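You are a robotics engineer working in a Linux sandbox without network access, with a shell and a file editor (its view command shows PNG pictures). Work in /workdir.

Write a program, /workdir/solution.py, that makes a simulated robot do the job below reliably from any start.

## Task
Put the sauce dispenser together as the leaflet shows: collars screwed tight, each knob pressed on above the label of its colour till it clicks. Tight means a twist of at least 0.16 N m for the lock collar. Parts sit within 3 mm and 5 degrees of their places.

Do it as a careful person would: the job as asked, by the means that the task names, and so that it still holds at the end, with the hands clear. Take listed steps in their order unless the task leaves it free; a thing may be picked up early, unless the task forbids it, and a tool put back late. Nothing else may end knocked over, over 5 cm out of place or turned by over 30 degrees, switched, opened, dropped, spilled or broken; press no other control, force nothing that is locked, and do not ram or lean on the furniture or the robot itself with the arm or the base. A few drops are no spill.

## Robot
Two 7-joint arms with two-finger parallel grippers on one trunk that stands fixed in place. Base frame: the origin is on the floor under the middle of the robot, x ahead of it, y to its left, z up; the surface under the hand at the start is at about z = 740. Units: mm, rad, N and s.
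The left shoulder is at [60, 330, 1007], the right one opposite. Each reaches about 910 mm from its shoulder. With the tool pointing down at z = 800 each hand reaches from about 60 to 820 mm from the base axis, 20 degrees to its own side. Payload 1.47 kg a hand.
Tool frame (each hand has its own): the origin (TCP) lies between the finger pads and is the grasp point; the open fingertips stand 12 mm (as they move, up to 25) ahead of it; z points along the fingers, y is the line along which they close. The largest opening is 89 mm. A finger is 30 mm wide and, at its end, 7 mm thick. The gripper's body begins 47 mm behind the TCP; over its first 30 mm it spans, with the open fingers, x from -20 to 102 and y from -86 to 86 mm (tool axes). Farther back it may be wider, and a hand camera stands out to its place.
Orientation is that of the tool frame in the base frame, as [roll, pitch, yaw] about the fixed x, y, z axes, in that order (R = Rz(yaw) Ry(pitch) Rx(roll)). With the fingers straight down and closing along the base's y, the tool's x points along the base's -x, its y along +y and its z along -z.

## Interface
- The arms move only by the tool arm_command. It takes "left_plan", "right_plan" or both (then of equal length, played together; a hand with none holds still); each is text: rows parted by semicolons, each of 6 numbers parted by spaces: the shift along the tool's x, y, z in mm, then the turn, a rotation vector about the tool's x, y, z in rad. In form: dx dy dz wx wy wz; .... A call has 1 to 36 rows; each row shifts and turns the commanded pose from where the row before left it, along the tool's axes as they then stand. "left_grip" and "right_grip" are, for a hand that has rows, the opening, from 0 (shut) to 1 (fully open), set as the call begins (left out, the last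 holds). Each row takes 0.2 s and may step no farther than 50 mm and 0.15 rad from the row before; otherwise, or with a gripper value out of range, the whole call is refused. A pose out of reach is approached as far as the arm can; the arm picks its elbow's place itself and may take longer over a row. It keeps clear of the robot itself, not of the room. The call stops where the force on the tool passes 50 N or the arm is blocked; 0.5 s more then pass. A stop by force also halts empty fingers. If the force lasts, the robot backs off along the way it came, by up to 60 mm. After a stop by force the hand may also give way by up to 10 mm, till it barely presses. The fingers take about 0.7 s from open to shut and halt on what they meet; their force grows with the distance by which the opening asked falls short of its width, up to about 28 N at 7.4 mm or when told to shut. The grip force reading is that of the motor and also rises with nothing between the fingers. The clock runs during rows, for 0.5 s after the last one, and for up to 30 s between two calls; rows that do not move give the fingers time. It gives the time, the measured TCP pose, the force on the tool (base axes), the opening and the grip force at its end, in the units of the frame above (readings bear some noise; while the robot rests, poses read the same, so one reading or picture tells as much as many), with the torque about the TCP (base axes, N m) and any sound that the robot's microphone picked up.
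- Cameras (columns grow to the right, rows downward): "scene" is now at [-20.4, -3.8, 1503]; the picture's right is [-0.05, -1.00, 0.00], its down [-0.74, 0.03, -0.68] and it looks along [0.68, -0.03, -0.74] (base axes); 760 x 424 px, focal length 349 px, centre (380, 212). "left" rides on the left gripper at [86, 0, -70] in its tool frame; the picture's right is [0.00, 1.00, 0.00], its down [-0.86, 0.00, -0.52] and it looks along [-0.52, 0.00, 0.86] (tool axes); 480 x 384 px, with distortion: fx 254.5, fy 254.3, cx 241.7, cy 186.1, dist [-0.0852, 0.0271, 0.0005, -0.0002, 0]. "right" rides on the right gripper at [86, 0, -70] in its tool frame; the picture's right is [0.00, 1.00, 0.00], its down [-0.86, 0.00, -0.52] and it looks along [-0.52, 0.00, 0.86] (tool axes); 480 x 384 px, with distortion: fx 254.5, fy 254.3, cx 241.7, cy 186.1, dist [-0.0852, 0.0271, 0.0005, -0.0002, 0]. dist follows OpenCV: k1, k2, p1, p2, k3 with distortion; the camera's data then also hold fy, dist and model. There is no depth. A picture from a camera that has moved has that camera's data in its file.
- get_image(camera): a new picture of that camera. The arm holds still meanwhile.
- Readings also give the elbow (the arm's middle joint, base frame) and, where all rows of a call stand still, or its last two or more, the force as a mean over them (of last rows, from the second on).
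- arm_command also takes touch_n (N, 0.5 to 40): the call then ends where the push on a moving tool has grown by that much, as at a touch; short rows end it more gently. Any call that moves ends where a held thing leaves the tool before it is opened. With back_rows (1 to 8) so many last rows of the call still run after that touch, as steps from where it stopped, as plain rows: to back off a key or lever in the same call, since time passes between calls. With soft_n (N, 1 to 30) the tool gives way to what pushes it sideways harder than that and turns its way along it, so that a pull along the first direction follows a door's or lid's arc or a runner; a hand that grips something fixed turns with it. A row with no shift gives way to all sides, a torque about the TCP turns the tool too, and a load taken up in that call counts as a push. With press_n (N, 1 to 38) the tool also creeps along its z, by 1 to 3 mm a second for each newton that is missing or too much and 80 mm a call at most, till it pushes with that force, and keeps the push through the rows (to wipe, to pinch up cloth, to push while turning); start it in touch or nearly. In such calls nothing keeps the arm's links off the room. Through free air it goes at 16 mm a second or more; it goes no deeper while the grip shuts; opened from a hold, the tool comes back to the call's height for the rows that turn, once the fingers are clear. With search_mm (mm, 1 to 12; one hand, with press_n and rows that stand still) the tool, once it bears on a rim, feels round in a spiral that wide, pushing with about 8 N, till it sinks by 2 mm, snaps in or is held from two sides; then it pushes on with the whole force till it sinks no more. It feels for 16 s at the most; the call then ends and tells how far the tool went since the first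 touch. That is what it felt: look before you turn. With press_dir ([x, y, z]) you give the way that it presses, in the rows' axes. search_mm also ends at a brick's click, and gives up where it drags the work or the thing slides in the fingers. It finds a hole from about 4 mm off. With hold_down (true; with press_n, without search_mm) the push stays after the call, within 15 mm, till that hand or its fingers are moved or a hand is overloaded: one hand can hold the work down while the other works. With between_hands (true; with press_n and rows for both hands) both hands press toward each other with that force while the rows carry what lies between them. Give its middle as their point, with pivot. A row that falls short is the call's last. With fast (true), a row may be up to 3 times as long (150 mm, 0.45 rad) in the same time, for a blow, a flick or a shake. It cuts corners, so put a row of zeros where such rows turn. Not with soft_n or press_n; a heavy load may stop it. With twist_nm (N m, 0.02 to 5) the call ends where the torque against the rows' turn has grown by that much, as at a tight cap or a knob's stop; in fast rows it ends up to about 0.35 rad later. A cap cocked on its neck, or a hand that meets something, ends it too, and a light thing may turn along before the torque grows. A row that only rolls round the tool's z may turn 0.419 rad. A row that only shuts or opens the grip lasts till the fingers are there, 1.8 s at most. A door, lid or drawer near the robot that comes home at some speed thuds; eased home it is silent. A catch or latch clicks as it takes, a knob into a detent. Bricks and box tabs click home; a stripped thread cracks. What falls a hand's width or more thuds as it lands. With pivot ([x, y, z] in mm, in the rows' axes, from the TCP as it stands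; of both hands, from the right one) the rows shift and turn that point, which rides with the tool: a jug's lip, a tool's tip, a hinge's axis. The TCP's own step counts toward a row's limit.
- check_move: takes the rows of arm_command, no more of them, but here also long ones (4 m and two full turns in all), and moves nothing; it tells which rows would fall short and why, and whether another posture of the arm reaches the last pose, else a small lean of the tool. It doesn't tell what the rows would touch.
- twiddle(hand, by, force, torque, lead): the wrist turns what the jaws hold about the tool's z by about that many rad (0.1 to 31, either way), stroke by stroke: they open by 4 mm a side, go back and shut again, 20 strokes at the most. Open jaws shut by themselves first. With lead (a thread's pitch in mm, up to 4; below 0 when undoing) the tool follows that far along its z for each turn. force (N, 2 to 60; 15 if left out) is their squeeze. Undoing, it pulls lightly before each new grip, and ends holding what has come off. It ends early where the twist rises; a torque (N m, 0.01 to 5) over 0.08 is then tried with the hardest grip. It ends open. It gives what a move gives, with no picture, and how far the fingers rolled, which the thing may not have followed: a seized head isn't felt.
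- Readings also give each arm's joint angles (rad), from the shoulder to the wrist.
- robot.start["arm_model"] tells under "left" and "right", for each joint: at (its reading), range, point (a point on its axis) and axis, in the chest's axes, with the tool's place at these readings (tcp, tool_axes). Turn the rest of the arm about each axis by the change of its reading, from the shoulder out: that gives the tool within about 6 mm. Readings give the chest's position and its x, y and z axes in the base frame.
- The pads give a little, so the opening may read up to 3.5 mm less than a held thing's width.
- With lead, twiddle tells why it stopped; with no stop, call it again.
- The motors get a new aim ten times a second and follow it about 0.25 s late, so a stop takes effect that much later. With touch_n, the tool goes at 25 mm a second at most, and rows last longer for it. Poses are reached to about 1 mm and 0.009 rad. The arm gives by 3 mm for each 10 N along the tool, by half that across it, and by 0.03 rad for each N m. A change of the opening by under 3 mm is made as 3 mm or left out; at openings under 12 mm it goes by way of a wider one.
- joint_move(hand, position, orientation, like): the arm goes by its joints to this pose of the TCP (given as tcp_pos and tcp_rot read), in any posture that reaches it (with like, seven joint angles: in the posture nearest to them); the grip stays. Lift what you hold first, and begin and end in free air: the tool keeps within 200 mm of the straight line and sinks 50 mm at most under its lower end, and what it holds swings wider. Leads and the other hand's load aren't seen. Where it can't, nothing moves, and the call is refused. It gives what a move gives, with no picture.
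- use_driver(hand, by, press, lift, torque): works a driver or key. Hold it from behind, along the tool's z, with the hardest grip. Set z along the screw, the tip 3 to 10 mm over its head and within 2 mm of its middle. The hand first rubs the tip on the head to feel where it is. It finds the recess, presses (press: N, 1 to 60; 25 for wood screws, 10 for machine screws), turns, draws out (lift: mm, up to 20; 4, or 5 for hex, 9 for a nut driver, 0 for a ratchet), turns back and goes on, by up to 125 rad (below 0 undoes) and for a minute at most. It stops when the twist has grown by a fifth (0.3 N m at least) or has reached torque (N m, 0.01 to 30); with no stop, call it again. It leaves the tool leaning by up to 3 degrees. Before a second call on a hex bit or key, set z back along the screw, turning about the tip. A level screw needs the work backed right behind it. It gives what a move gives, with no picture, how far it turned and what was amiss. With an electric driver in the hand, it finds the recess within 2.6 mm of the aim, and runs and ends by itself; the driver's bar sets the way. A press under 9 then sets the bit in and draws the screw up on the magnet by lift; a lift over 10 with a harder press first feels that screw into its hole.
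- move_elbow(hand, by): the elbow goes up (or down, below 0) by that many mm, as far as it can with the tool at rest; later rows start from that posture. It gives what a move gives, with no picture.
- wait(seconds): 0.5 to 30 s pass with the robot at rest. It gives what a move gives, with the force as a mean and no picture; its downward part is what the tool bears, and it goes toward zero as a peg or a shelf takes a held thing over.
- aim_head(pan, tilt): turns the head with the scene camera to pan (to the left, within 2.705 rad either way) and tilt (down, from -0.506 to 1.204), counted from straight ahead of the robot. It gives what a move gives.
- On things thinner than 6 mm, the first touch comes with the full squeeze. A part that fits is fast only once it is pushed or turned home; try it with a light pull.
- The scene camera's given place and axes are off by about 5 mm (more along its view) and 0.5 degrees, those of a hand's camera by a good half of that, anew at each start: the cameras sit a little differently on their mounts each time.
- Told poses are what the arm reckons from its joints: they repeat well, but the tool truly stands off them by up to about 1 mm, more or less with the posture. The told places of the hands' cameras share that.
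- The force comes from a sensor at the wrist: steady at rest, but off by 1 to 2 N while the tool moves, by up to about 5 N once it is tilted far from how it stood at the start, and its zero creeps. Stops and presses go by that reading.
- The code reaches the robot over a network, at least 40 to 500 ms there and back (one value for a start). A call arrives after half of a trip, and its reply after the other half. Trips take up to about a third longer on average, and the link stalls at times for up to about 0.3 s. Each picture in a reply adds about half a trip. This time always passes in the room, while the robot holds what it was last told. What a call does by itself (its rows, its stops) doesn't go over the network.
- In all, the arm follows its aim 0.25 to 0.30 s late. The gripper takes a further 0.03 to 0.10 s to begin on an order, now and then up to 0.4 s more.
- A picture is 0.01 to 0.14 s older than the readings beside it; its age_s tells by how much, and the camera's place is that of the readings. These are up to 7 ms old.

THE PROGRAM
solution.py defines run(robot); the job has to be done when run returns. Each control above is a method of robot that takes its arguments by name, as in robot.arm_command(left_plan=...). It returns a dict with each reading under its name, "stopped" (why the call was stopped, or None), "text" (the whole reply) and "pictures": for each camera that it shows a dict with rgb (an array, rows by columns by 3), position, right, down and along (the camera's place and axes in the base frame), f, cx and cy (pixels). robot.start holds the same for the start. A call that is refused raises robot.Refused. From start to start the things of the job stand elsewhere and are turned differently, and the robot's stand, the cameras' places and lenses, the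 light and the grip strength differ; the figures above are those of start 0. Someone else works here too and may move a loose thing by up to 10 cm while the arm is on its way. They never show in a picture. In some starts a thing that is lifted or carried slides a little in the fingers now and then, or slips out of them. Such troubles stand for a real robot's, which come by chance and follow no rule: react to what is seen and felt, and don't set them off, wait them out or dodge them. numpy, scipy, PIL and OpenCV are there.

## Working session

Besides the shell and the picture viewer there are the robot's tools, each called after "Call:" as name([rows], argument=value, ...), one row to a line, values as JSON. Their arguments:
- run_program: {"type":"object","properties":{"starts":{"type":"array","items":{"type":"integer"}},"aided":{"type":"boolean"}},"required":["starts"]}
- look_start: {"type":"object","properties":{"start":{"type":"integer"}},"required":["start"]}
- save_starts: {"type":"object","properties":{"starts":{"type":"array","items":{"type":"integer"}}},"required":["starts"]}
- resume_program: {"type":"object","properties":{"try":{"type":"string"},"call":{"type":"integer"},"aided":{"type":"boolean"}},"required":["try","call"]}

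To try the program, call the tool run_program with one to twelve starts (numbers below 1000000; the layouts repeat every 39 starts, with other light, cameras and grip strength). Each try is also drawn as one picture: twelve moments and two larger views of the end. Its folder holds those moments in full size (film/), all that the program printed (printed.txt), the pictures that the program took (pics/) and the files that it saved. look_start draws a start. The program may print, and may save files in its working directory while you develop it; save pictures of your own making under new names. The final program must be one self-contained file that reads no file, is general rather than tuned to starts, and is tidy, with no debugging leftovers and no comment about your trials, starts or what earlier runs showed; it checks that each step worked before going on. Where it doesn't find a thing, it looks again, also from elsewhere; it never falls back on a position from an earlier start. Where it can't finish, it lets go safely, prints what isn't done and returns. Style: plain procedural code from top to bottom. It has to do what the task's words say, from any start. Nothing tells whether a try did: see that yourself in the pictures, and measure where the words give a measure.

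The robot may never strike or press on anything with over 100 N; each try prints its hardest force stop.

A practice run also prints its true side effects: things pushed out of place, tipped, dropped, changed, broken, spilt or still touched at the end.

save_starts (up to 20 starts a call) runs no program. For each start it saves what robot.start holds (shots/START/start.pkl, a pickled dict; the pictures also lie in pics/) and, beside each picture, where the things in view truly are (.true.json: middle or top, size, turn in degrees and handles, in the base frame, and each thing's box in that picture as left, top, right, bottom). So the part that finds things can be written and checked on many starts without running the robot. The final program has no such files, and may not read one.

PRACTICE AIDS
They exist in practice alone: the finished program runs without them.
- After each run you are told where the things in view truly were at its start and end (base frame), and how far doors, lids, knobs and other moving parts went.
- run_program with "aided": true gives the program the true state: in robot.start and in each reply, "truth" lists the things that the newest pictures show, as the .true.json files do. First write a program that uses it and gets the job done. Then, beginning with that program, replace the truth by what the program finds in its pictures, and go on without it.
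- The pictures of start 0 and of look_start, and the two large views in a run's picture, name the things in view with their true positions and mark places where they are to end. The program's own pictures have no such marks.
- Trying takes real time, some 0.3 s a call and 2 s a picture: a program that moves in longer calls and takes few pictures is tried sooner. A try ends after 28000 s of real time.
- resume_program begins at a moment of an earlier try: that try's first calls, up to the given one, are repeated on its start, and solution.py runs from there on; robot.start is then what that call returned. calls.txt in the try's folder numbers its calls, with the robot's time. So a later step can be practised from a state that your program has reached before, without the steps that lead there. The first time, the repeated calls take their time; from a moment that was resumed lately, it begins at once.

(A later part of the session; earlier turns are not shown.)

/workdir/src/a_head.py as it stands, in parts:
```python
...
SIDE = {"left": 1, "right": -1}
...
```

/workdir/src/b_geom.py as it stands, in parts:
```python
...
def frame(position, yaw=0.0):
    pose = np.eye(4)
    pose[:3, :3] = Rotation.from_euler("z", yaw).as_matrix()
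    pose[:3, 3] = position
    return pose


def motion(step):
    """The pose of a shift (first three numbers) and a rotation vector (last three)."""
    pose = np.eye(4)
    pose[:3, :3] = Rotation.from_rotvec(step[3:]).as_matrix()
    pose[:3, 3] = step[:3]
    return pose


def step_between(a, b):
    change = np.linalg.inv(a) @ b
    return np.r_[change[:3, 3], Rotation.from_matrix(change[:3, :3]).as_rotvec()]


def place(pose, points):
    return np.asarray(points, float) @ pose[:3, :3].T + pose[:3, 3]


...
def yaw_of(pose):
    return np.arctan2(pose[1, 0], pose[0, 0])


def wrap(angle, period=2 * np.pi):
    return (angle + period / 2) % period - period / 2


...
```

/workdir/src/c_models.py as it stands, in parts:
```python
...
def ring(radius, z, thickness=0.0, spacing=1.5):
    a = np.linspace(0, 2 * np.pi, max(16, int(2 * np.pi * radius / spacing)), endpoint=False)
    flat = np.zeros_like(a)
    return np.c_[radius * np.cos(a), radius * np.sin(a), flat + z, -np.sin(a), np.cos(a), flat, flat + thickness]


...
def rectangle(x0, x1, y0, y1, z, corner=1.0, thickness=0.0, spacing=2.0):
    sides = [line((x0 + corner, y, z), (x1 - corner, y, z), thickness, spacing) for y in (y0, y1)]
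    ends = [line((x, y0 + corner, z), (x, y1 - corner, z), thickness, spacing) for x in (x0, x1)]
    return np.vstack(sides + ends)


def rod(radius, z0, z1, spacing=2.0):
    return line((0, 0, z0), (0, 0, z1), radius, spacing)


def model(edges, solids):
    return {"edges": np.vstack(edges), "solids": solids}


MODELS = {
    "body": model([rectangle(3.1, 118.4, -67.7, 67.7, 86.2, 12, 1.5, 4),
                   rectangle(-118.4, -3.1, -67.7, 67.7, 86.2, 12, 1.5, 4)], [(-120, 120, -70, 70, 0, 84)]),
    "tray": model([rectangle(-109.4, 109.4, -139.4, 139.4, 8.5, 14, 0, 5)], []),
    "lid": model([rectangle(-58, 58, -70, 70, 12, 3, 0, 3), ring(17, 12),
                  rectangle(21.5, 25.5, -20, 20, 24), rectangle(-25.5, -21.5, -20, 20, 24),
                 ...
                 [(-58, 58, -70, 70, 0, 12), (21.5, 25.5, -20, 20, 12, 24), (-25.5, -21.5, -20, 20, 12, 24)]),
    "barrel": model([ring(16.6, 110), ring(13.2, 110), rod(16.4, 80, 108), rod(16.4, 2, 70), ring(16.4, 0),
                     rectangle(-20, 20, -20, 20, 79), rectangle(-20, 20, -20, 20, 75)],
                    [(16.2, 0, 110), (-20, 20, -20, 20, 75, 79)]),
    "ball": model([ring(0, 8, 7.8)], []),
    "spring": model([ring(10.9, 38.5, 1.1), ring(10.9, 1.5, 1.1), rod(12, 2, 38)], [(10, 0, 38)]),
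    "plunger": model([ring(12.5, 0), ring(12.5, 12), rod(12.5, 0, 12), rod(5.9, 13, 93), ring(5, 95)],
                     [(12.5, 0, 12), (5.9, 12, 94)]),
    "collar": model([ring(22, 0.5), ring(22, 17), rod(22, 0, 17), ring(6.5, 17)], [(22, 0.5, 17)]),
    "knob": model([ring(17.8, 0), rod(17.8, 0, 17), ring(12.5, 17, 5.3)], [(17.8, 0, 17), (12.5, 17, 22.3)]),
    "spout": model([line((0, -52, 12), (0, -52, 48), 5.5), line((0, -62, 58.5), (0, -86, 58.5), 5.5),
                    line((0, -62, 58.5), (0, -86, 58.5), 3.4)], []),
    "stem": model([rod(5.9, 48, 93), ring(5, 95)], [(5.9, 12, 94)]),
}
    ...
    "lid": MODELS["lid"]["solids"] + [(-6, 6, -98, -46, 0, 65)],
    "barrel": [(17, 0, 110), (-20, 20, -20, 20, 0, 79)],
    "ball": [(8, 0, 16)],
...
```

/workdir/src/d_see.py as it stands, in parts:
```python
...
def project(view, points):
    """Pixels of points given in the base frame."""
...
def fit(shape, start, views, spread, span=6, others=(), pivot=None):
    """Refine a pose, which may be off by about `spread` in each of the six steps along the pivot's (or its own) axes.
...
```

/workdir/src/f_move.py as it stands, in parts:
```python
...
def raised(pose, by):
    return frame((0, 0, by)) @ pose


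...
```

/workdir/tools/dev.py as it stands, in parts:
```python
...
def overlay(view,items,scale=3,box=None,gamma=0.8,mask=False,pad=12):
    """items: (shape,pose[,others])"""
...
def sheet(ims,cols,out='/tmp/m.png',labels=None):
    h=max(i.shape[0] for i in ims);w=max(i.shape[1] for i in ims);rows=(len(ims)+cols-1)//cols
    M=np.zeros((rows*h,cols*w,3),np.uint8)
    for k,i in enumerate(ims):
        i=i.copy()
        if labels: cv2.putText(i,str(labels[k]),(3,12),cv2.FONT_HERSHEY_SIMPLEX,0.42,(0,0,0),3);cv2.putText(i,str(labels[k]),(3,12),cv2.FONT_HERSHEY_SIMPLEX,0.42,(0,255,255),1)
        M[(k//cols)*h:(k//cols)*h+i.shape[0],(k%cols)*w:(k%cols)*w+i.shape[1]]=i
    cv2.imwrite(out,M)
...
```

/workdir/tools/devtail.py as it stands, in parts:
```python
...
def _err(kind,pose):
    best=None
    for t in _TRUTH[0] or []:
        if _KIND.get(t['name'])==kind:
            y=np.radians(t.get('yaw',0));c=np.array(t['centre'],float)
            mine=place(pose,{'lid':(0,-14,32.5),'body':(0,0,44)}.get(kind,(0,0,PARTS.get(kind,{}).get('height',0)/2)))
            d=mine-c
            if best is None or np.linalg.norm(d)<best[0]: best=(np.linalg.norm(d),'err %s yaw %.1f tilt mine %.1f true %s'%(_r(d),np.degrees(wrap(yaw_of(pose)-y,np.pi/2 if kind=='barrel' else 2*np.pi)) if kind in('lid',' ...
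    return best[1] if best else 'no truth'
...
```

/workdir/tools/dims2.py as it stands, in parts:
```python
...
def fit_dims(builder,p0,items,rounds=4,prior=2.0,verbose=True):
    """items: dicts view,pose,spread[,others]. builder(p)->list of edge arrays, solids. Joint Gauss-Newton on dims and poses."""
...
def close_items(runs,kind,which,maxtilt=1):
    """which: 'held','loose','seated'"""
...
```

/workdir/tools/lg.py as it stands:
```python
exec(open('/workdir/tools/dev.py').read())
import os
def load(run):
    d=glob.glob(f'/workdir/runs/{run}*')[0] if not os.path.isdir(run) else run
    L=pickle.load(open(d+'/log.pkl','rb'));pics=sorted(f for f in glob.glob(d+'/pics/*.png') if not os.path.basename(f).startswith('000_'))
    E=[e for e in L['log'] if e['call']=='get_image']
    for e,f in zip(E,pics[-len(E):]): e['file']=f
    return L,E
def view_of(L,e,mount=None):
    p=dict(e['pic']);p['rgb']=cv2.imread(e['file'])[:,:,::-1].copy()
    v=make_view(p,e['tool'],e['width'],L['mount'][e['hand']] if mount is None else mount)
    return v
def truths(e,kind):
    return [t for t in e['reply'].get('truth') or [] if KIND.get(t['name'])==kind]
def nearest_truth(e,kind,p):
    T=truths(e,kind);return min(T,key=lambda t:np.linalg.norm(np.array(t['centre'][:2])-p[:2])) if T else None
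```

```bash
cd /workdir; cat > /tmp/a.py <<'EOF'
exec(open('/workdir/tools/dims2.py').read())
R=['015_start2','015_start1','015_start4']
ims=[]
def b(p):
    r,h,s,top,rt,zs=p
    return [ring(r,0,0,1),ring(r,h,0,1),rod(r,0,12),rod(s,14,80),ring(rt,top,0,1),ring(s,zs,0,1),rod(rt,88,94)],[(r,0,h),(s,h,zs),(rt,zs,top)]
for w in('held','loose','seated'):
  its=close_items(R,'plunger',w,1)[:24]
  for it in its: it['spread']=[1,1,0.2,0.005,0.005,0]
  print(w,len(its));p,P=fit_dims(b,[12.6,12,5.9,95,4.9,85],its,rounds=3,verbose=False);print(p)
  for it,q in list(zip(its,P))[-2:]: ims.append(overlay(it['view'],[(model(*b(p)),q,it['others'])],scale=3,box=170))
sheet(ims,3)
def b(p):
    r,h,ri,z0,zi=p
    return [ring(r,z0),ring(r,h),rod(r,1,16),ring(ri,h),ring(ri,zi)],[(r,z0,h)]
for w in('held','loose','seated'):
  its=close_items(R,'collar',w,1)[:24]
  for it in its: it['spread']=[1,1,0.2,0.005,0.005,0]
  print(w,len(its));p,P=fit_dims(b,[22,17,6.4,0.5,13],its,rounds=3,verbose=False);print(p)
EOF
time python3 /tmp/a.py
```

```text
held 2
[12.8  13.57  5.97 94.9   4.77 84.94]
loose 2
[12.83 12.14  5.99 93.68  4.95 84.85]
seated 6
[12.6  12.    5.89 94.59  4.92 83.09]
held 4
[22.07 17.15  6.93  0.25 13.  ]
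loose 2
[22.35 16.58  6.88  0.97 13.  ]
seated 1
[22.09 17.03  6.65  0.5  13.  ]
real	0m2.090s
user	0m2.234s
sys	0m0.060s
```

View /tmp/m.png

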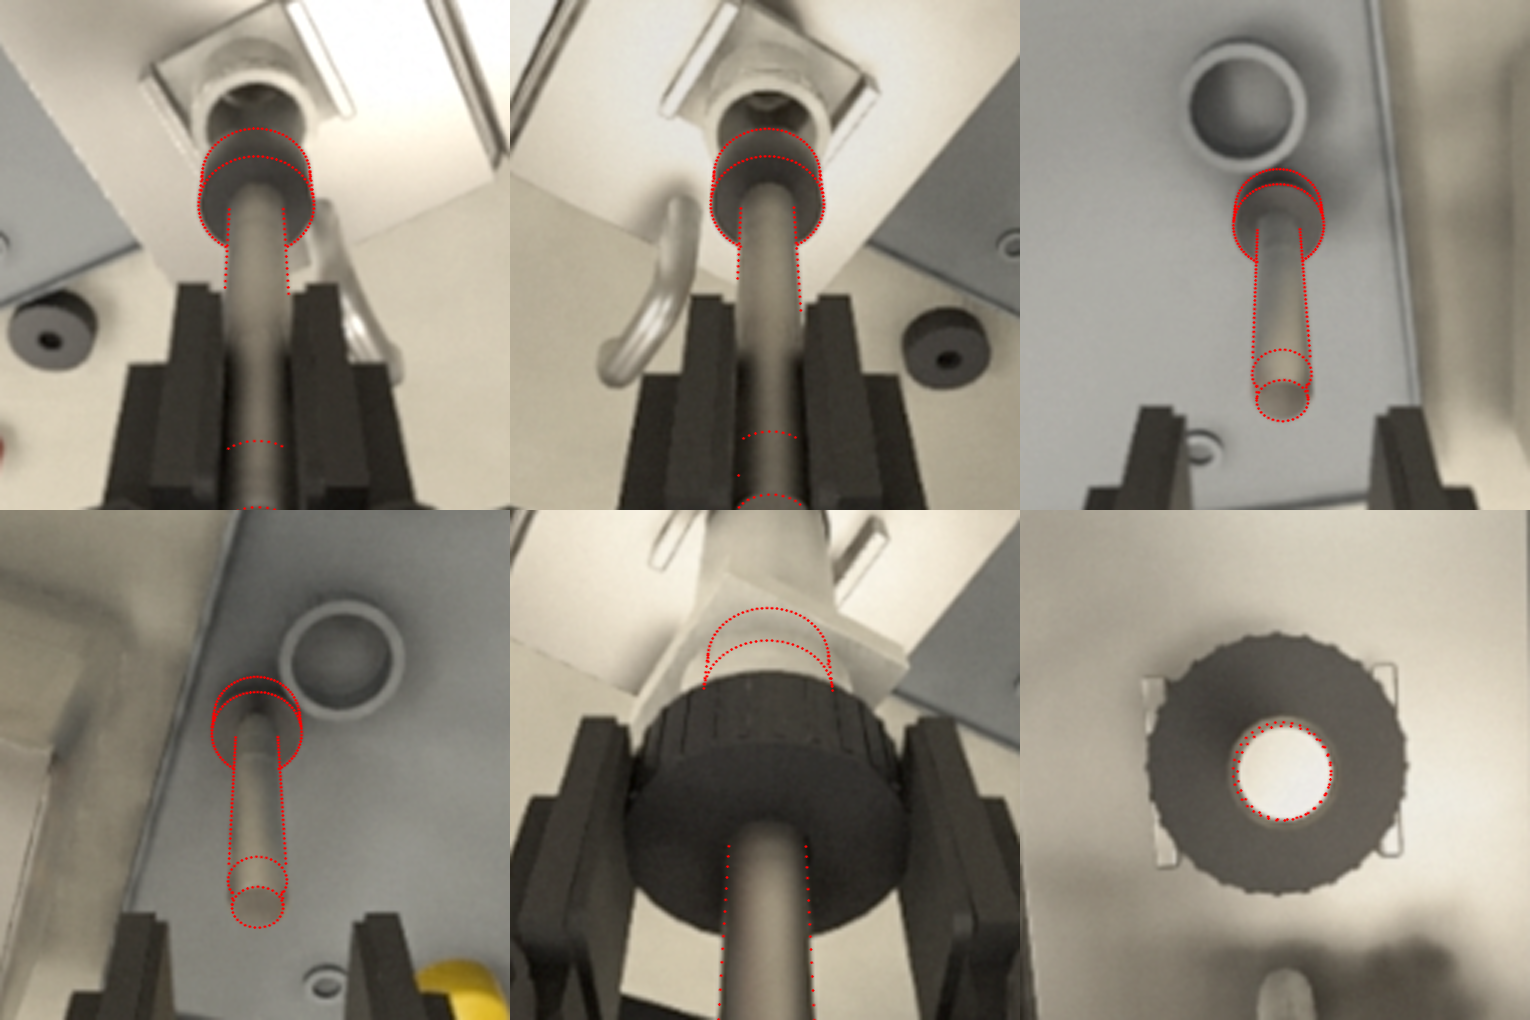

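```bash
cd /workdir; cat >> tools/lg.py <<'EOF'
def calls(run,a,b,hand):
    L,E=load(run)
    for e in L['log']:
        if a<=e['n']<=b and hand+'_tcp_pos' in e['reply']:
            r=e['reply'];A=e['args'];pl=A.get(hand+'_plan','');rows=[list(map(float,x.split())) for x in pl.split(';')] if pl else []
            print(e['n'],'%.1f'%r['t'],len(rows),np.sum(rows,0) if rows else e['call'],{k:round(v,2) if isinstance(v,float) else v for k,v in A.items() if 'plan' not in k},np.array(r[hand+'_tcp_pos']),'%.3f'%r[hand+'_tcp_rot'][2],'F%.1f'%r[hand+'_wrist_force'][2],'T%.2f'%r[hand+'_torque'][2],'w',r[hand+'_width'],(r.get('stopped') or '')[:30],r.get('heard') or '')
EOF
cat > /tmp/a.py <<'EOF'
exec(open('/workdir/tools/lg.py').read())
calls('015_start4',385,422,'right')
calls('015_start2',130,131,'left')
L,E=load('015_start2');e=L['log'][-1];print(e['reply']['left_joint angles'],e['reply']['left_tcp_rot'],e['reply']['left_elbow'])
EOF
python3 /tmp/a.py | cut -c1-200; tail -3 runs/015_start2/calls.txt | cut -c1-400
```

```text
385 576.0 15 [ 0.71  0.54 70.5   0.    0.    0.  ] {'touch_n': 4} [611.3 -41.4 887.4] 0.480 F-0.1 T0.00 w 43.6 stopped in row 15 (right hand) 
386 577.5 2 [0. 0. 0. 0. 0. 0.] {'right_grip': 0.6} [611.4 -41.4 887.4] 0.480 F-0.1 T-0.01 w 54.0  
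387 578.5 1 [0. 0. 0. 0. 0. 0.] {} [611.3 -41.4 887.4] 0.480 F0.0 T-0.02 w 54.0  
388 583.9 23 [-1.03 -0.85 -0.61 -0.02  0.   -2.3 ] {} [609.8 -43.2 887.5] 2.782 F-0.1 T-0.01 w 54.0  
389 585.1 1 [-0.18  0.5   0.    0.    0.    0.  ] {} [609.9 -43.2 887.7] 2.782 F-0.1 T-0.02 w 54.0  
390 586.1 1 [-0.11  0.48  0.    0.    0.    0.  ] {} [610.8 -42.  887.5] 2.782 F0.0 T-0.01 w 54.0  
391 587.1 1 [ 0.23 -0.68  0.    0.    0.    0.  ] {} [609.9 -43.  887.5] 2.782 F0.0 T-0.01 w 54.0  
392 589.1 2 [0. 0. 0. 0. 0. 0.] {'right_grip': 0.0} [610.  -42.9 887.8] 2.782 F0.0 T-0.01 w 41.9  
393 594.0 15 [0.   0.   2.15 0.   0.   4.5 ] {'twist_nm': 0.1} [610.2 -42.5 885.7] -1.719 F-0.1 T0.00 w 41.9  
394 595.4 2 [0. 0. 0. 0. 0. 0.] {'right_grip': 0.58} [610.3 -42.5 885.7] -1.719 F0.0 T-0.01 w 52.4  
395 603.5 36 [-0.04  0.07 -0.15  0.01  0.   -4.03] {} [610.  -42.3 886.6] 2.311 F0.0 T-0.01 w 52.4  
396 605.8 8 [-0.01 -0.02 -0.02  0.    0.   -0.47] {} [609.9 -42.9 885.9] 2.777 F0.0 T-0.01 w 52.4  
397 606.8 1 [-0.19  0.25  0.    0.    0.    0.  ] {} [611. -43. 886.] 2.775 F0.1 T-0.02 w 52.4  
398 607.9 1 [ 0.66  0.01 -0.    0.    0.    0.  ] {} [609.6 -42.9 885.8] 2.777 F-0.1 T-0.02 w 52.4  
399 608.9 1 [-0.42  0.34  0.    0.    0.    0.  ] {} [610.6 -41.6 885.9] 2.777 F0.1 T-0.01 w 52.4  
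400 610.8 2 [0. 0. 0. 0. 0. 0.] {'right_grip': 0.0} [610.5 -42.  886.2] 2.777 F0.0 T-0.01 w 42.8  
401 615.8 15 [0.   0.   2.15 0.   0.   4.5 ] {'twist_nm': 0.1} [610.5 -42.9 884.4] -1.721 F-0.1 T0.01 w 41.9  
402 617.2 2 [0. 0. 0. 0. 0. 0.] {'right_grip': 0.58} [610.4 -42.1 884.2] -1.721 F-0.1 T-0.01 w 52.4  
403 625.3 36 [-0.12  0.22  0.43  0.    0.   -4.03] {} [610.2 -41.9 884.4] 2.306 F0.1 T-0.01 w 52.4  
404 627.8 8 [-0.02 -0.06  0.05  0.    0.   -0.47] {} [610.8 -42.6 884.5] 2.782 F-0.3 T-0.01 w 52.4  
405 628.8 1 [ 0.4  -0.23 -0.    0.    0.    0.  ] {} [609.5 -42.4 884.5] 2.782 F-0.1 T-0.01 w 52.4  
406 629.8 1 [-0.63 -0.01  0.    0.    0.    0.  ] {} [610.7 -42.4 884.6] 2.780 F-0.2 T-0.01 w 52.4  
407 631.0 1 [ 0.26 -0.35 -0.    0.    0.    0.  ] {} [609.5 -42.8 884. ] 2.782 F-0.5 T-0.01 w 52.4  
408 632.9 2 [0. 0. 0. 0. 0. 0.] {'right_grip': 0.0} [609.3 -42.5 884.8] 2.782 F-0.2 T-0.02 w 43.2  
409 640.5 34 [0.  0.  2.2 0.  0.  4.6] {'twist_nm': 0.1} [610.2 -43.2 882.9] -0.579 F0.3 T-0.02 w 42.8 stopped in row 26 (right hand) 
410 641.6 2 [0.   0.   0.   0.   0.   0.05] {} [610.1 -43.2 882.9] -0.627 F0.1 T-0.02 w 42.8  
411 642.9 2 [0.   0.   0.   0.   0.   0.05] {} [610.1 -43.6 882.9] -0.674 F0.2 T0.03 w 42.5  
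412 644.0 2 [0.   0.   0.   0.   0.   0.05] {} [609.9 -43.5 883. ] -0.724 F0.3 T0.07 w 41.9  
413 645.2 2 [0.   0.   0.   0.   0.   0.05] {} [609.7 -43.8 882.9] -0.770 F0.0 T0.16 w 41.9  
414 646.4 2 [0.   0.   0.   0.   0.   0.05] {} [609.8 -43.6 882.9] -0.822 F0.0 T0.20 w 41.9  
415 647.7 2 [0.   0.   0.   0.   0.   0.05] {} [609.7 -43.8 882.9] -0.868 F0.0 T0.21 w 41.9  
416 648.8 2 [0.   0.   0.   0.   0.   0.05] {} [609.8 -43.9 882.9] -0.918 F0.9 T0.26 w 41.9  
417 650.5 2 [0. 0. 0. 0. 0. 0.] {'right_grip': 0.58} [609.7 -43.  883. ] -0.927 F-0.2 T-0.01 w 52.4  
418 652.4 2 [0. 0. 0. 0. 0. 0.] {'right_grip': 0.0} [609.8 -43.  883.1] -0.927 F0.1 T-0.01 w 41.9  
419 654.0 4 [ 0.    0.    0.    0.    0.   -0.08] {} [609.9 -43.5 882.9] -0.848 F0.3 T-0.03 w 41.9  
420 655.4 2 [0. 0. 0. 0. 0. 0.] {'right_grip': 0.58} [609.9 -43.5 882.9] -0.848 F0.1 T-0.02 w 52.4  
421 656.8 3 [  0.32   0.45 -80.     0.     0.     0.  ] {} [610.1 -43.  962.7] -0.848 F-0.7 T-0.02 w 52.4  
422 660.2 13 [-66.25  20.03  47.96   0.15   0.4   -0.71] {'right_grip': 1.0} [557.6 -36.4 901.5] -0.122 F0.3 T-0.02 w 88.7  
130 188.0 4 [ -0.07   0.13 -34.9    0.     0.     0.  ] {} [710.2 103.5 893. ] -0.874 F-0.7 T0.01 w 32.0  
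131 189.1 13 [  2.77 196.84 -73.79   0.     0.     0.05] {} [709.5 104.2 932.3] -0.872 F-1.3 T0.00 w 32.0  
[3.063, -1.258, -1.627, 0.738, -1.319, 1.765, -0.199] [-3.138, 0.002, -0.872] [343.0, 300.1, 1093.9]
129 186.6 s arm_command
130 188.0 s arm_command
131 189.1 s arm_command
```

```bash
cd /workdir; cat > /tmp/a.py <<'EOF'
exec(open('/workdir/tools/lg.py').read())
import pickle
S=pickle.load(open('shots/2/start.pkl','rb'))
print([np.round(j['range'],2).tolist() for j in S['arm_model']['left']['joints']] if 'joints' in S['arm_model']['left'] else S['arm_model']['left'].keys())
def T(r,h):
    P=frame(r[h+'_tcp_pos']);P[:3,:3]=Rotation.from_euler('xyz',r[h+'_tcp_rot']).as_matrix();return P
for run in ('015_start1','015_start2','015_start4'):
    L,E=load(run);A=[e for e in L['log'] if 'left_tcp_pos' in e['reply']]
    for h in SIDE:
        J=np.array([e['reply'][h+'_joint angles'] for e in A]);print(run,h,J.min(0),J.max(0))
    out={}
    prev={h:None for h in SIDE}
    for a,b in zip(A,A[1:]):
        for h in SIDE:
            pl=b['args'].get(h+'_plan')
            if not pl: continue
            rows=np.array([list(map(float,x.split())) for x in pl.split(';')]);P0=T(a['reply'],h);P=P0
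            for r in rows: P=P@motion(r)
            d=P[:3,3]-P0[:3,3]
            kind='down' if d[2]<-3 and np.hypot(*d[:2])<0.35*-d[2] else 'none' if not d.any() else 'tiny' if np.linalg.norm(d)<2 else 'other'
            miss=(T(b['reply'],h)[:3,3]-P[:3,3])
            if not b['reply']['stopped'] and np.linalg.norm(miss)<5: out.setdefault((prev[h],kind),[]).append(miss)
            if kind!='none': prev[h]=kind
    for k,v in out.items():
        if len(v)>3: print('  ',k,len(v),'rms',np.sqrt((np.array(v)**2).mean(0)),'max',np.abs(v).max(0))
EOF
python3 /tmp/a.py
```

```text
dict_keys(['at', 'range', 'point', 'axis', 'slides', 'tcp', 'tool_axes'])
015_start1 left [-0.14 -0.51 -0.96  1.03 -0.39  0.47 -1.23] [0.84 0.85 0.09 2.58 0.45 1.29 1.26]
015_start1 right [ 0.37 -0.95 -1.1   1.15 -0.77  0.36 -2.47] [ 1.61  0.89 -0.11  2.58  0.56  1.36  1.52]
   ('tiny', 'other') 5 rms [0.26 0.48 0.45] max [0.32 0.76 0.77]
   ('other', 'other') 41 rms [0.57 0.52 0.64] max [1.26 1.34 1.44]
   ('other', 'down') 7 rms [0.36 0.53 0.41] max [0.66 0.87 0.69]
   ('down', 'down') 4 rms [0.36 0.21 0.42] max [0.59 0.38 0.66]
   ('down', 'none') 7 rms [0.56 0.41 0.29] max [1.2 1.  0.6]
   ('down', 'other') 23 rms [0.45 0.57 0.48] max [1.1  1.1  1.25]
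   ('down', 'tiny') 7 rms [0.23 0.44 0.21] max [0.5  0.8  0.48]
   ('tiny', 'tiny') 37 rms [0.48 0.55 0.46] max [1.03 0.98 1.3 ]
   ('other', 'tiny') 18 rms [0.54 0.46 0.41] max [0.99 0.81 0.8 ]
015_start2 left [ 0.35 -1.26 -2.11  0.74 -1.32  0.47 -1.22] [ 3.06  0.59 -0.1   2.58  0.38  1.76  1.25]
015_start2 right [ 0.36 -0.71 -0.94  1.23 -0.53  0.37 -2.43] [ 1.42  0.8  -0.08  2.94  0.47  1.37  1.26]
   ('tiny', 'other') 4 rms [0.31 0.53 0.89] max [0.42 1.04 1.36]
   ('other', 'other') 29 rms [0.61 0.46 0.79] max [1.61 0.89 2.16]
   ('other', 'down') 7 rms [0.35 0.53 0.83] max [0.63 0.87 1.2 ]
   ('down', 'down') 4 rms [0.32 0.27 0.38] max [0.52 0.43 0.45]
   ('down', 'none') 7 rms [0.04 0.08 0.15] max [0.1 0.2 0.3]
   ('down', 'other') 11 rms [0.6  0.38 0.44] max [1.1  0.6  1.01]
   ('down', 'tiny') 4 rms [0.26 0.25 0.49] max [0.42 0.32 0.75]
   ('tiny', 'tiny') 16 rms [0.55 0.66 0.24] max [0.92 0.96 0.5 ]
   ('other', 'tiny') 6 rms [0.3  0.52 0.38] max [0.53 0.86 0.7 ]
015_start4 left [ 0.34 -1.09 -2.71  1.14 -0.93  0.25 -1.24] [ 2.91  0.76 -0.14  2.74  0.45  1.45  1.36]
015_start4 right [ 0.35 -1.21 -2.24  1.15 -1.16  0.47 -2.42] [3.   0.85 0.01 2.57 0.53 1.55 2.56]
   ('tiny', 'other') 6 rms [0.33 0.66 0.77] max [0.54 1.1  1.46]
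   ('other', 'other') 71 rms [0.68 0.52 0.66] max [2.61 1.89 1.8 ]
   ('other', 'down') 23 rms [0.46 0.52 0.56] max [0.81 1.16 1.3 ]
   ('down', 'down') 12 rms [0.57 0.48 0.62] max [1.17 0.92 1.5 ]
   ('down', 'none') 23 rms [0.31 0.17 0.27] max [1.1 0.4 1. ]
   ('down', 'other') 46 rms [0.38 0.47 0.42] max [1.   1.2  0.92]
   ('down', 'tiny') 12 rms [0.47 0.53 0.42] max [1.01 1.07 0.8 ]
   ('tiny', 'tiny') 74 rms [0.49 0.57 0.35] max [1.12 1.13 1.2 ]
   ('other', 'tiny') 26 rms [0.48 0.44 0.34] max [1.24 0.77 0.75]
   ('other', 'none') 14 rms [0.11 0.38 0.11] max [0.2 0.9 0.2]
```

```bash
cd /workdir; cat > /tmp/a.py <<'EOF'
exec(open('/workdir/tools/lg.py').read())
def T(r,h):
    P=frame(r[h+'_tcp_pos']);P[:3,:3]=Rotation.from_euler('xyz',r[h+'_tcp_rot']).as_matrix();return P
L,E=load('015_start4');A=[e for e in L['log'] if 'left_tcp_pos' in e['reply']]
h='right';C=None;k=0
for a,b in zip(A,A[1:]):
    pl=b['args'].get(h+'_plan')
    if b['call']=='joint_move': C=T(b['reply'],h)
    if not pl or C is None: continue
    rows=np.array([list(map(float,x.split())) for x in pl.split(';')]);C0=C
    for r in rows: C=C@motion(r)
    M=T(b['reply'],h);s=b['reply']['stopped']
    if 325<b['n']<400 or b['n']<62: print(b['n'],len(rows),C[:3,3]-C0[:3,3],'miss',M[:3,3]-C[:3,3],1000*step_between(C,M)[3:],'STOP' if s else '')
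    if s: C=M
EOF
python3 /tmp/a.py | head -90
```

```text
3 1 [-0.19  0.3   0.06] miss [ 0.29 -0.3   0.14] [ 2.47  2.   -1.8 ] 
6 6 [199.71  -0.25  -0.54] miss [-0.12  0.85 -0.92] [-5.49 -3.    0.69] 
9 17 [-65.52  62.61  19.92] miss [-0.4   0.14 -0.84] [-0.29  5.89  0.31] 
12 16 [ 81.17 197.62 -14.97] miss [-0.67  0.53 -1.57] [-4.97  0.71 -1.94] 
15 17 [-101.04  -33.05   19.24] miss [-0.53 -0.02 -0.11] [-0.75  2.97 -1.03] 
18 17 [-83.8   33.11 -23.5 ] miss [-0.63 -0.33 -0.71] [-1.78 -1.3   2.24] 
21 11 [-121.93 -340.06   10.6 ] miss [-0.9  -0.37 -0.11] [ 1.66 -2.5  -4.05] 
45 13 [163.37 401.33 -47.32] miss [-2.27  0.69 -0.69] [-0.33 -2.74 -0.68] 
48 10 [ 104.32 -209.38  -78.58] miss [-1.39  0.47 -1.01] [-3.4  -5.22 -4.79] 
50 1 [ -0.26  -0.44 -12.33] miss [-1.93  1.11 -0.18] [-3.84 -0.21 -0.5 ] 
51 10 [  0.38  -0.5  -47.83] miss [-2.31  0.01 -0.95] [-5.01 -3.22  0.52] 
52 2 [0. 0. 0.] miss [-2.41  0.41 -0.65] [-1.83 -3.22  0.53] 
53 4 [-0.01 -0.46 34.7 ] miss [-1.8   0.07 -1.45] [ 1.37 -7.22  0.52] 
54 16 [-118.02  239.75   70.23] miss [-2.38 -0.08 -0.89] [-1.21 -5.96 -4.3 ] 
56 2 [  1.6    0.1  -16.61] miss [-2.28 -0.09 -0.48] [-0.87  0.63  0.32] 
57 1 [-0.42  0.21  0.  ] miss [-2.86  0.41 -0.08] [-0.87  0.63  0.32] 
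58 1 [ 0.38 -0.35 -0.  ] miss [-2.35 -0.44 -0.68] [-0.87  0.63  0.32] 
59 1 [-0.34  0.61  0.  ] miss [-2.21  0.05 -0.08] [-0.87  0.63  0.32] 
60 4 [ -0.01   0.02 -18.21] miss [-2.3   0.23 13.13] [-0.87  0.63  0.32] STOP
61 1 [ 0.   -0.    4.79] miss [-0.1  -0.2   0.11] [0. 0. 0.] 
341 14 [261.78 319.88 -94.61] miss [0.12 0.73 0.22] [-0.53  0.97 -2.7 ] 
343 1 [ -1.85  -0.21 -12.1 ] miss [-0.43  0.25  0.81] [ 2.07 -1.01  3.2 ] 
344 9 [  0.68   0.37 -41.6 ] miss [0.19 0.07 0.11] [ 3.76 -2.81  0.5 ] 
345 2 [0. 0. 0.] miss [0.89 0.47 1.11] [-3.42 -5.82  0.48] 
346 4 [-0.85 -0.57 33.99] miss [0.95 0.04 1.02] [-5.44  1.19  0.5 ] 
347 10 [-48.17 106.37 111.88] miss [0.42 0.88 0.43] [-3.53 -2.99  4.96] 
349 2 [ -3.14  -1.98 -16.83] miss [ 0.45 -0.34  0.26] [-4.   -0.84  2.18] 
350 1 [-0.19  0.87  0.  ] miss [ 0.15  0.18 -0.24] [-3.9  -0.85  0.18] 
351 1 [ 0.21 -0.25 -0.  ] miss [-0.17  0.43 -0.14] [-3.9  -0.85  0.18] 
352 1 [ 0.29 -0.25 -0.  ] miss [0.64 0.69 0.76] [-3.9  -0.85  0.18] 
353 10 [ -0.06   0.19 -49.32] miss [0.6  1.1  6.98] [-3.9  -0.85  0.18] STOP
354 2 [0. 0. 0.] miss [0. 0. 0.] [ 0. -0. -0.] 
355 3 [-0. -0. 50.] miss [ 0.1 -0.8 -0.1] [ 0. -0. -0.] 
356 12 [-50.43   7.84 -64.56] miss [-0.27 -0.44 -0.54] [ 1.93 -3.93 -0.94] 
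359 13 [ -60.53 -177.07  -96.03] miss [-0.24 -0.97 -0.7 ] [-0.71 -1.11 -2.19] 
361 1 [ -0.24   0.12 -11.27] miss [-0.5  -0.89 -0.43] [-4.31  0.89 -2.69] 
362 6 [  0.16   0.05 -28.27] miss [ 0.24 -0.95 -0.16] [ 0.27  4.68 -1.3 ] 
363 2 [0. 0. 0.] miss [-0.16 -0.95  0.04] [ 3.27 -2.32 -1.27] 
364 4 [ 0.29  0.09 34.8 ] miss [-0.15  0.06 -0.06] [ 2.29  0.68 -3.3 ] 
365 15 [114.61 170.76 180.55] miss [ 0.44 -0.7   0.48] [-0.85 -0.72  1.71] 
367 3 [ -1.29   0.74 -29.76] miss [ 0.13 -1.04 -0.25] [-3.54 -0.74 -0.19] 
368 1 [0.22 0.3  0.  ] miss [-0.09 -1.24  0.45] [-1.54  0.26 -0.2 ] 
369 1 [0.22 0.18 0.  ] miss [ 0.99 -1.42  0.25] [-1.54 -0.74 -0.19] 
370 1 [-0.8   0.18  0.  ] miss [ 0.5  -0.4   0.15] [-3.53 -0.74 -1.19] 
371 14 [ -0.07   0.24 -69.66] miss [ 0.67 -0.74 10.31] [-3.54 -0.74 -0.19] STOP
372 9 [-0.   -0.   60.84] miss [ 0.4  -0.2   0.36] [ 2.  1. -1.] 
374 1 [-0.23 -0.72 -1.42] miss [-0.47  0.22  0.48] [-0.3  1.8 -3. ] 
375 1 [ 0.66 -0.3  -0.  ] miss [ 0.07 -0.57  0.28] [ 1.7  2.8 -3. ] 
376 1 [-0.3   0.53 -0.  ] miss [0.06 0.39 0.58] [ 1.7   2.79 -4.  ] 
377 1 [-0.06 -0.67  0.  ] miss [ 0.52 -0.44  0.08] [ 1.7  1.8 -3. ] 
378 14 [ -0.06  -0.16 -69.72] miss [0.38 0.32 9.5 ] [-0.3  1.8 -3. ] STOP
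379 9 [-0.   -0.   61.58] miss [-0.5  -0.4   0.92] [ 4.   -3.99  2.01] 
381 1 [ 1.22  0.51 -2.3 ] miss [-0.92 -0.81  1.31] [ 9.12 -0.89  2.01] 
382 1 [0.32 0.21 0.  ] miss [ 0.06 -1.21  1.01] [11.12 -0.89  2.01] 
383 1 [-0.7   0.33 -0.01] miss [-0.54 -0.84  1.42] [ 8.12 -0.89  2.01] 
384 1 [ 0.31 -0.18  0.  ] miss [-0.75 -0.76  1.42] [ 8.12 -0.89  2.01] 
385 15 [  0.32  -0.48 -70.5 ] miss [-1.27  0.12  6.62] [8.12 0.11 2.01] STOP
386 2 [0. 0. 0.] miss [0.1 0.  0. ] [0. 0. 0.] 
387 1 [0. 0. 0.] miss [0. 0. 0.] [0. 0. 0.] 
388 23 [-1.06 -1.29  0.61] miss [-0.44 -0.51 -0.51] [-0.43 -2.25 -0.38] 
389 1 [ 0.35  0.41 -0.  ] miss [-0.69 -0.92 -0.31] [-0.43 -3.25 -0.38] 
390 1 [ 0.27  0.41 -0.  ] miss [-0.06 -0.12 -0.51] [ 1.76 -3.25 -0.38] 
391 1 [-0.45 -0.55 -0.  ] miss [-0.51 -0.57 -0.51] [-0.43 -3.25 -0.38] 
392 2 [0. 0. 0.] miss [-0.41 -0.47 -0.21] [-0.43 -3.25 -0.38] 
393 15 [-0.    0.   -2.15] miss [-0.2  -0.07 -0.16] [-1.38  2.21  0.62] 
394 2 [0. 0. 0.] miss [-0.1  -0.07 -0.16] [-1.38  2.21  0.62] 
395 36 [-0.06 -0.17  0.15] miss [-0.35  0.3   0.59] [-0.84 -0.46 -2.68] 
396 8 [-0.01 -0.02  0.02] miss [-0.44 -0.28 -0.13] [-1.02 -1.22  5.02] 
397 1 [ 0.27  0.17 -0.  ] miss [ 0.39 -0.55 -0.03] [-1.01 -1.22  7.02] 
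398 1 [-0.61  0.24  0.  ] miss [-0.4  -0.69 -0.23] [-1.02 -1.22  5.02] 
399 1 [ 0.51  0.17 -0.  ] miss [ 0.09  0.44 -0.13] [-1.02 -1.22  5.02] 
```

```bash
cd /workdir; python3 - <<'EOF'
p='/workdir/src/c_models.py';s=open(p).read()
a=s.index('    "barrel": model(');b=s.index('    "ball": model(')
s=s[:a]+'''    "barrel": model([ring(16.8, 110), ring(13.5, 110), rod(16.75, 84, 108), rod(16.75, 2, 72), ring(16.75, 0),
                     rectangle(-20.3, 20.3, -20.3, 20.3, 82, spacing=1), rectangle(-20.3, 20.3, -20.3, 20.3, 75)],
                    [(16.6, 0, 110), (-20.3, 20.3, -20.3, 20.3, 75, 82)]),
'''+s[b:]
a=s.index('    "plunger": model(');b=s.index('    "knob": model(')
s=s[:a]+'''    "plunger": model([ring(12.75, 0), ring(12.75, 13), rod(12.75, 0, 13), rod(5.95, 14, 92), ring(4.85, 95, spacing=1)],
                     [(12.75, 0, 13), (5.9, 13, 92)]),
    "collar": model([ring(22.1, 0.3), ring(22.1, 17), rod(22.1, 0, 17), ring(6.9, 17)], [(22.1, 0.3, 17)]),
'''+s[b:]
s=s.replace('"stem": model([rod(5.9, 48, 93), ring(5, 95)], [(5.9, 12, 94)]),','"stem": model([rod(5.95, 48, 92), ring(4.85, 95, spacing=1)], [(5.9, 13, 92)]),')
s=s.replace('(-20, 20, -20, 20, 0, 79)','(-20, 20, -20, 20, 0, 82)')
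open(p,'w').write(s)
EOF
cat > /tmp/a.py <<'EOF'
exec(open('/workdir/tools/dims2.py').read())
R=['015_start2','015_start1','015_start4']
rng=np.random.default_rng(1)
def rep(tag,it,p,q):
    t=it['truth'];c=place(p,(0,0,t['size'][2]/2));print(tag,it['run'][-2:],it['n'],'q %.2f'%q,c-t['centre'],'yaw %.1f'%np.degrees(wrap(yaw_of(p)-np.radians(t['yaw']),np.pi/2)),'tilt %.1f/%d'%(np.degrees(np.arccos(min(p[2,2],1))),t['tilt']))
for it in close_items(R,'barrel','loose'):
    M=[fit(MODELS['barrel'],it['est']@frame((0,0,0),a),[it['view']],[2,2,0.4,0,0,0.08],span=10) for a in (0,)]
    rep('loose',it,*max(M,key=lambda m:m[1]))
for it in close_items(R,'barrel','held',5)[::3]:
    v=it['view'];rep('held',it,*fit(MODELS['barrel'],it['est'],[v],[2,.2,1.5,.004,.05,.05],span=16,pivot=v['tool']@frame((0,0,15))))
for k in ('plunger','collar'):
  for it in close_items(R,k,'held',5):
    v=it['view']
    for dz in (0,-4): rep(k+str(dz),it,*fit(MODELS[k],raised(it['est'],dz),[v],[2,.2,1.5,.004,.05,0],span=12,pivot=v['tool']@frame((0,0,15))))
EOF
python3 /tmp/a.py
```

```text
loose t2 65 q 0.63 [-0.09 -0.09 -0.01] yaw 0.3 tilt 0.0/0
loose t2 126 q 0.67 [-0.17 -0.52 -0.05] yaw 0.1 tilt 0.0/0
loose t1 65 q 0.69 [-0.07 -1.24 -0.27] yaw -0.1 tilt 0.0/0
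loose t1 123 q 0.67 [0.39 1.54 0.63] yaw -0.1 tilt 0.0/0
loose t4 74 q 0.69 [-0.25 -0.1   0.07] yaw 0.1 tilt 0.0/0
loose t4 90 q 0.63 [ 0.86  0.53 -0.29] yaw 0.5 tilt 0.0/0
held t2 71 q 0.58 [ 0.09 -0.55  0.73] yaw 0.1 tilt 0.6/1
held t2 92 q 0.62 [-0.78 -1.1   0.75] yaw -0.2 tilt 0.4/0
held t2 113 q 0.59 [ 0.01 -0.53  0.42] yaw -0.4 tilt 0.1/0
held t1 83 q 0.65 [-1.07 -1.11 -1.04] yaw -1.1 tilt 0.5/1
held t1 103 q 0.68 [-0.59 -0.36  0.07] yaw -0.4 tilt 0.2/0
held t1 133 q 0.65 [-0.39  1.04  0.63] yaw -0.0 tilt 0.2/0
held t1 151 q 0.68 [0.5  0.38 1.2 ] yaw -1.2 tilt 0.3/0
held t1 172 q 0.65 [-1.03  0.78 -0.07] yaw 2.4 tilt 0.6/1
held t1 193 q 0.65 [-0.03  1.01  0.27] yaw 0.4 tilt 0.1/0
held t1 212 q 0.65 [-0.18  0.57  0.22] yaw 1.8 tilt 0.4/0
held t4 96 q 0.77 [ 0.42  0.87 -0.42] yaw -0.3 tilt 0.6/0
held t4 116 q 0.67 [-0.85 -0.17  0.  ] yaw -0.1 tilt 2.6/4
held t4 135 q 0.66 [-0.    1.09 -0.79] yaw -0.1 tilt 0.4/1
held t4 156 q 0.66 [ 0.34  0.34 -0.37] yaw -0.9 tilt 0.4/0
plunger0 t4 325 q 0.60 [-0.87  1.09 -0.08] yaw 27.3 tilt 0.4/0
plunger-4 t4 325 q 0.60 [-1.63  1.5  -0.96] yaw 27.3 tilt 0.2/0
plunger0 t4 332 q 0.60 [ 0.08 -0.04  0.14] yaw 27.7 tilt 2.8/2
plunger-4 t4 332 q 0.61 [-0.7   0.38 -0.93] yaw 27.7 tilt 3.4/2
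plunger0 t4 348 q 0.68 [-0.69 -0.23  1.41] yaw -33.0 tilt 0.9/0
plunger-4 t4 348 q 0.68 [-1.34 -0.6   0.58] yaw -33.0 tilt 0.5/0
collar0 t4 366 q 0.62 [-0.62  0.11  0.08] yaw 14.3 tilt 0.5/0
collar-4 t4 366 q 0.62 [-0.79  0.02 -0.12] yaw 14.3 tilt 0.3/0
collar0 t4 373 q 0.64 [0.36 0.58 0.77] yaw 14.8 tilt 0.7/0
collar-4 t4 373 q 0.63 [0.18 0.48 0.56] yaw 14.8 tilt 0.5/0
collar0 t4 380 q 0.54 [-0.13  0.41  0.44] yaw 14.6 tilt 0.7/0
collar-4 t4 380 q 0.53 [-0.3   0.32  0.23] yaw 14.6 tilt 0.5/0
collar0 t4 433 q 0.69 [-0.29 -0.21  0.59] yaw 42.8 tilt 0.3/0
collar-4 t4 433 q 0.68 [-0.41 -0.13  0.43] yaw 42.8 tilt 0.2/0
```

```bash
cd /workdir; cat > /tmp/a.py <<'EOF'
exec(open('/workdir/tools/lg.py').read())
ims=[];lab=[]
L,E=load('015_start4');N={e['n']:e for e in E}
for n in (86,209,297,357,172,190,316,338):
    e=N[n];v=view_of(L,e);c=project(v,place(e['things'][e['hand'],'barrel'],(0,0,110))).astype(int);print(v['eye'],c)
    im=v['rgb'][max(c[1]-45,0):c[1]+45,c[0]-45:c[0]+45,::-1]
    ims.append(cv2.resize((255*(im/255)**0.6).astype(np.uint8),None,fx=4,fy=4,interpolation=cv2.INTER_CUBIC));lab.append(n)
for n in (175,194):
    e=N[n];v=view_of(L,e);p=e['things'][e['hand'],'ball'];t=nearest_truth(e,'ball',p[:3,3])
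    p2,q=fit(MODELS['ball'],p,[v],[2,2,.4,0,0,0],span=8);print(q,p2[:3,3]+(0,0,8)-t['centre'])
    ims.append(overlay(v,[(MODELS['ball'],p2)],scale=4,box=90));lab.append(n)
sheet(ims,4,labels=lab)
EOF
python3 /tmp/a.py
```

```text
[ 612.09  -41.9  1004.21] [244 151]
[ 611.09  -41.56 1003.28] [243 151]
[ 611.87  -41.85 1002.31] [242 154]
[ 611.42  -41.51 1002.  ] [243 150]
[ 617.59   79.3  1002.62] [239 156]
[ 616.12   77.99 1001.88] [242 152]
[ 615.62   77.81 1000.89] [242 152]
[ 616.35   77.3  1001.72] [241 151]
0.3999116941171156 [-1.08  0.1  -0.05]
0.493507764716641 [ 0.44  0.77 -0.08]
```

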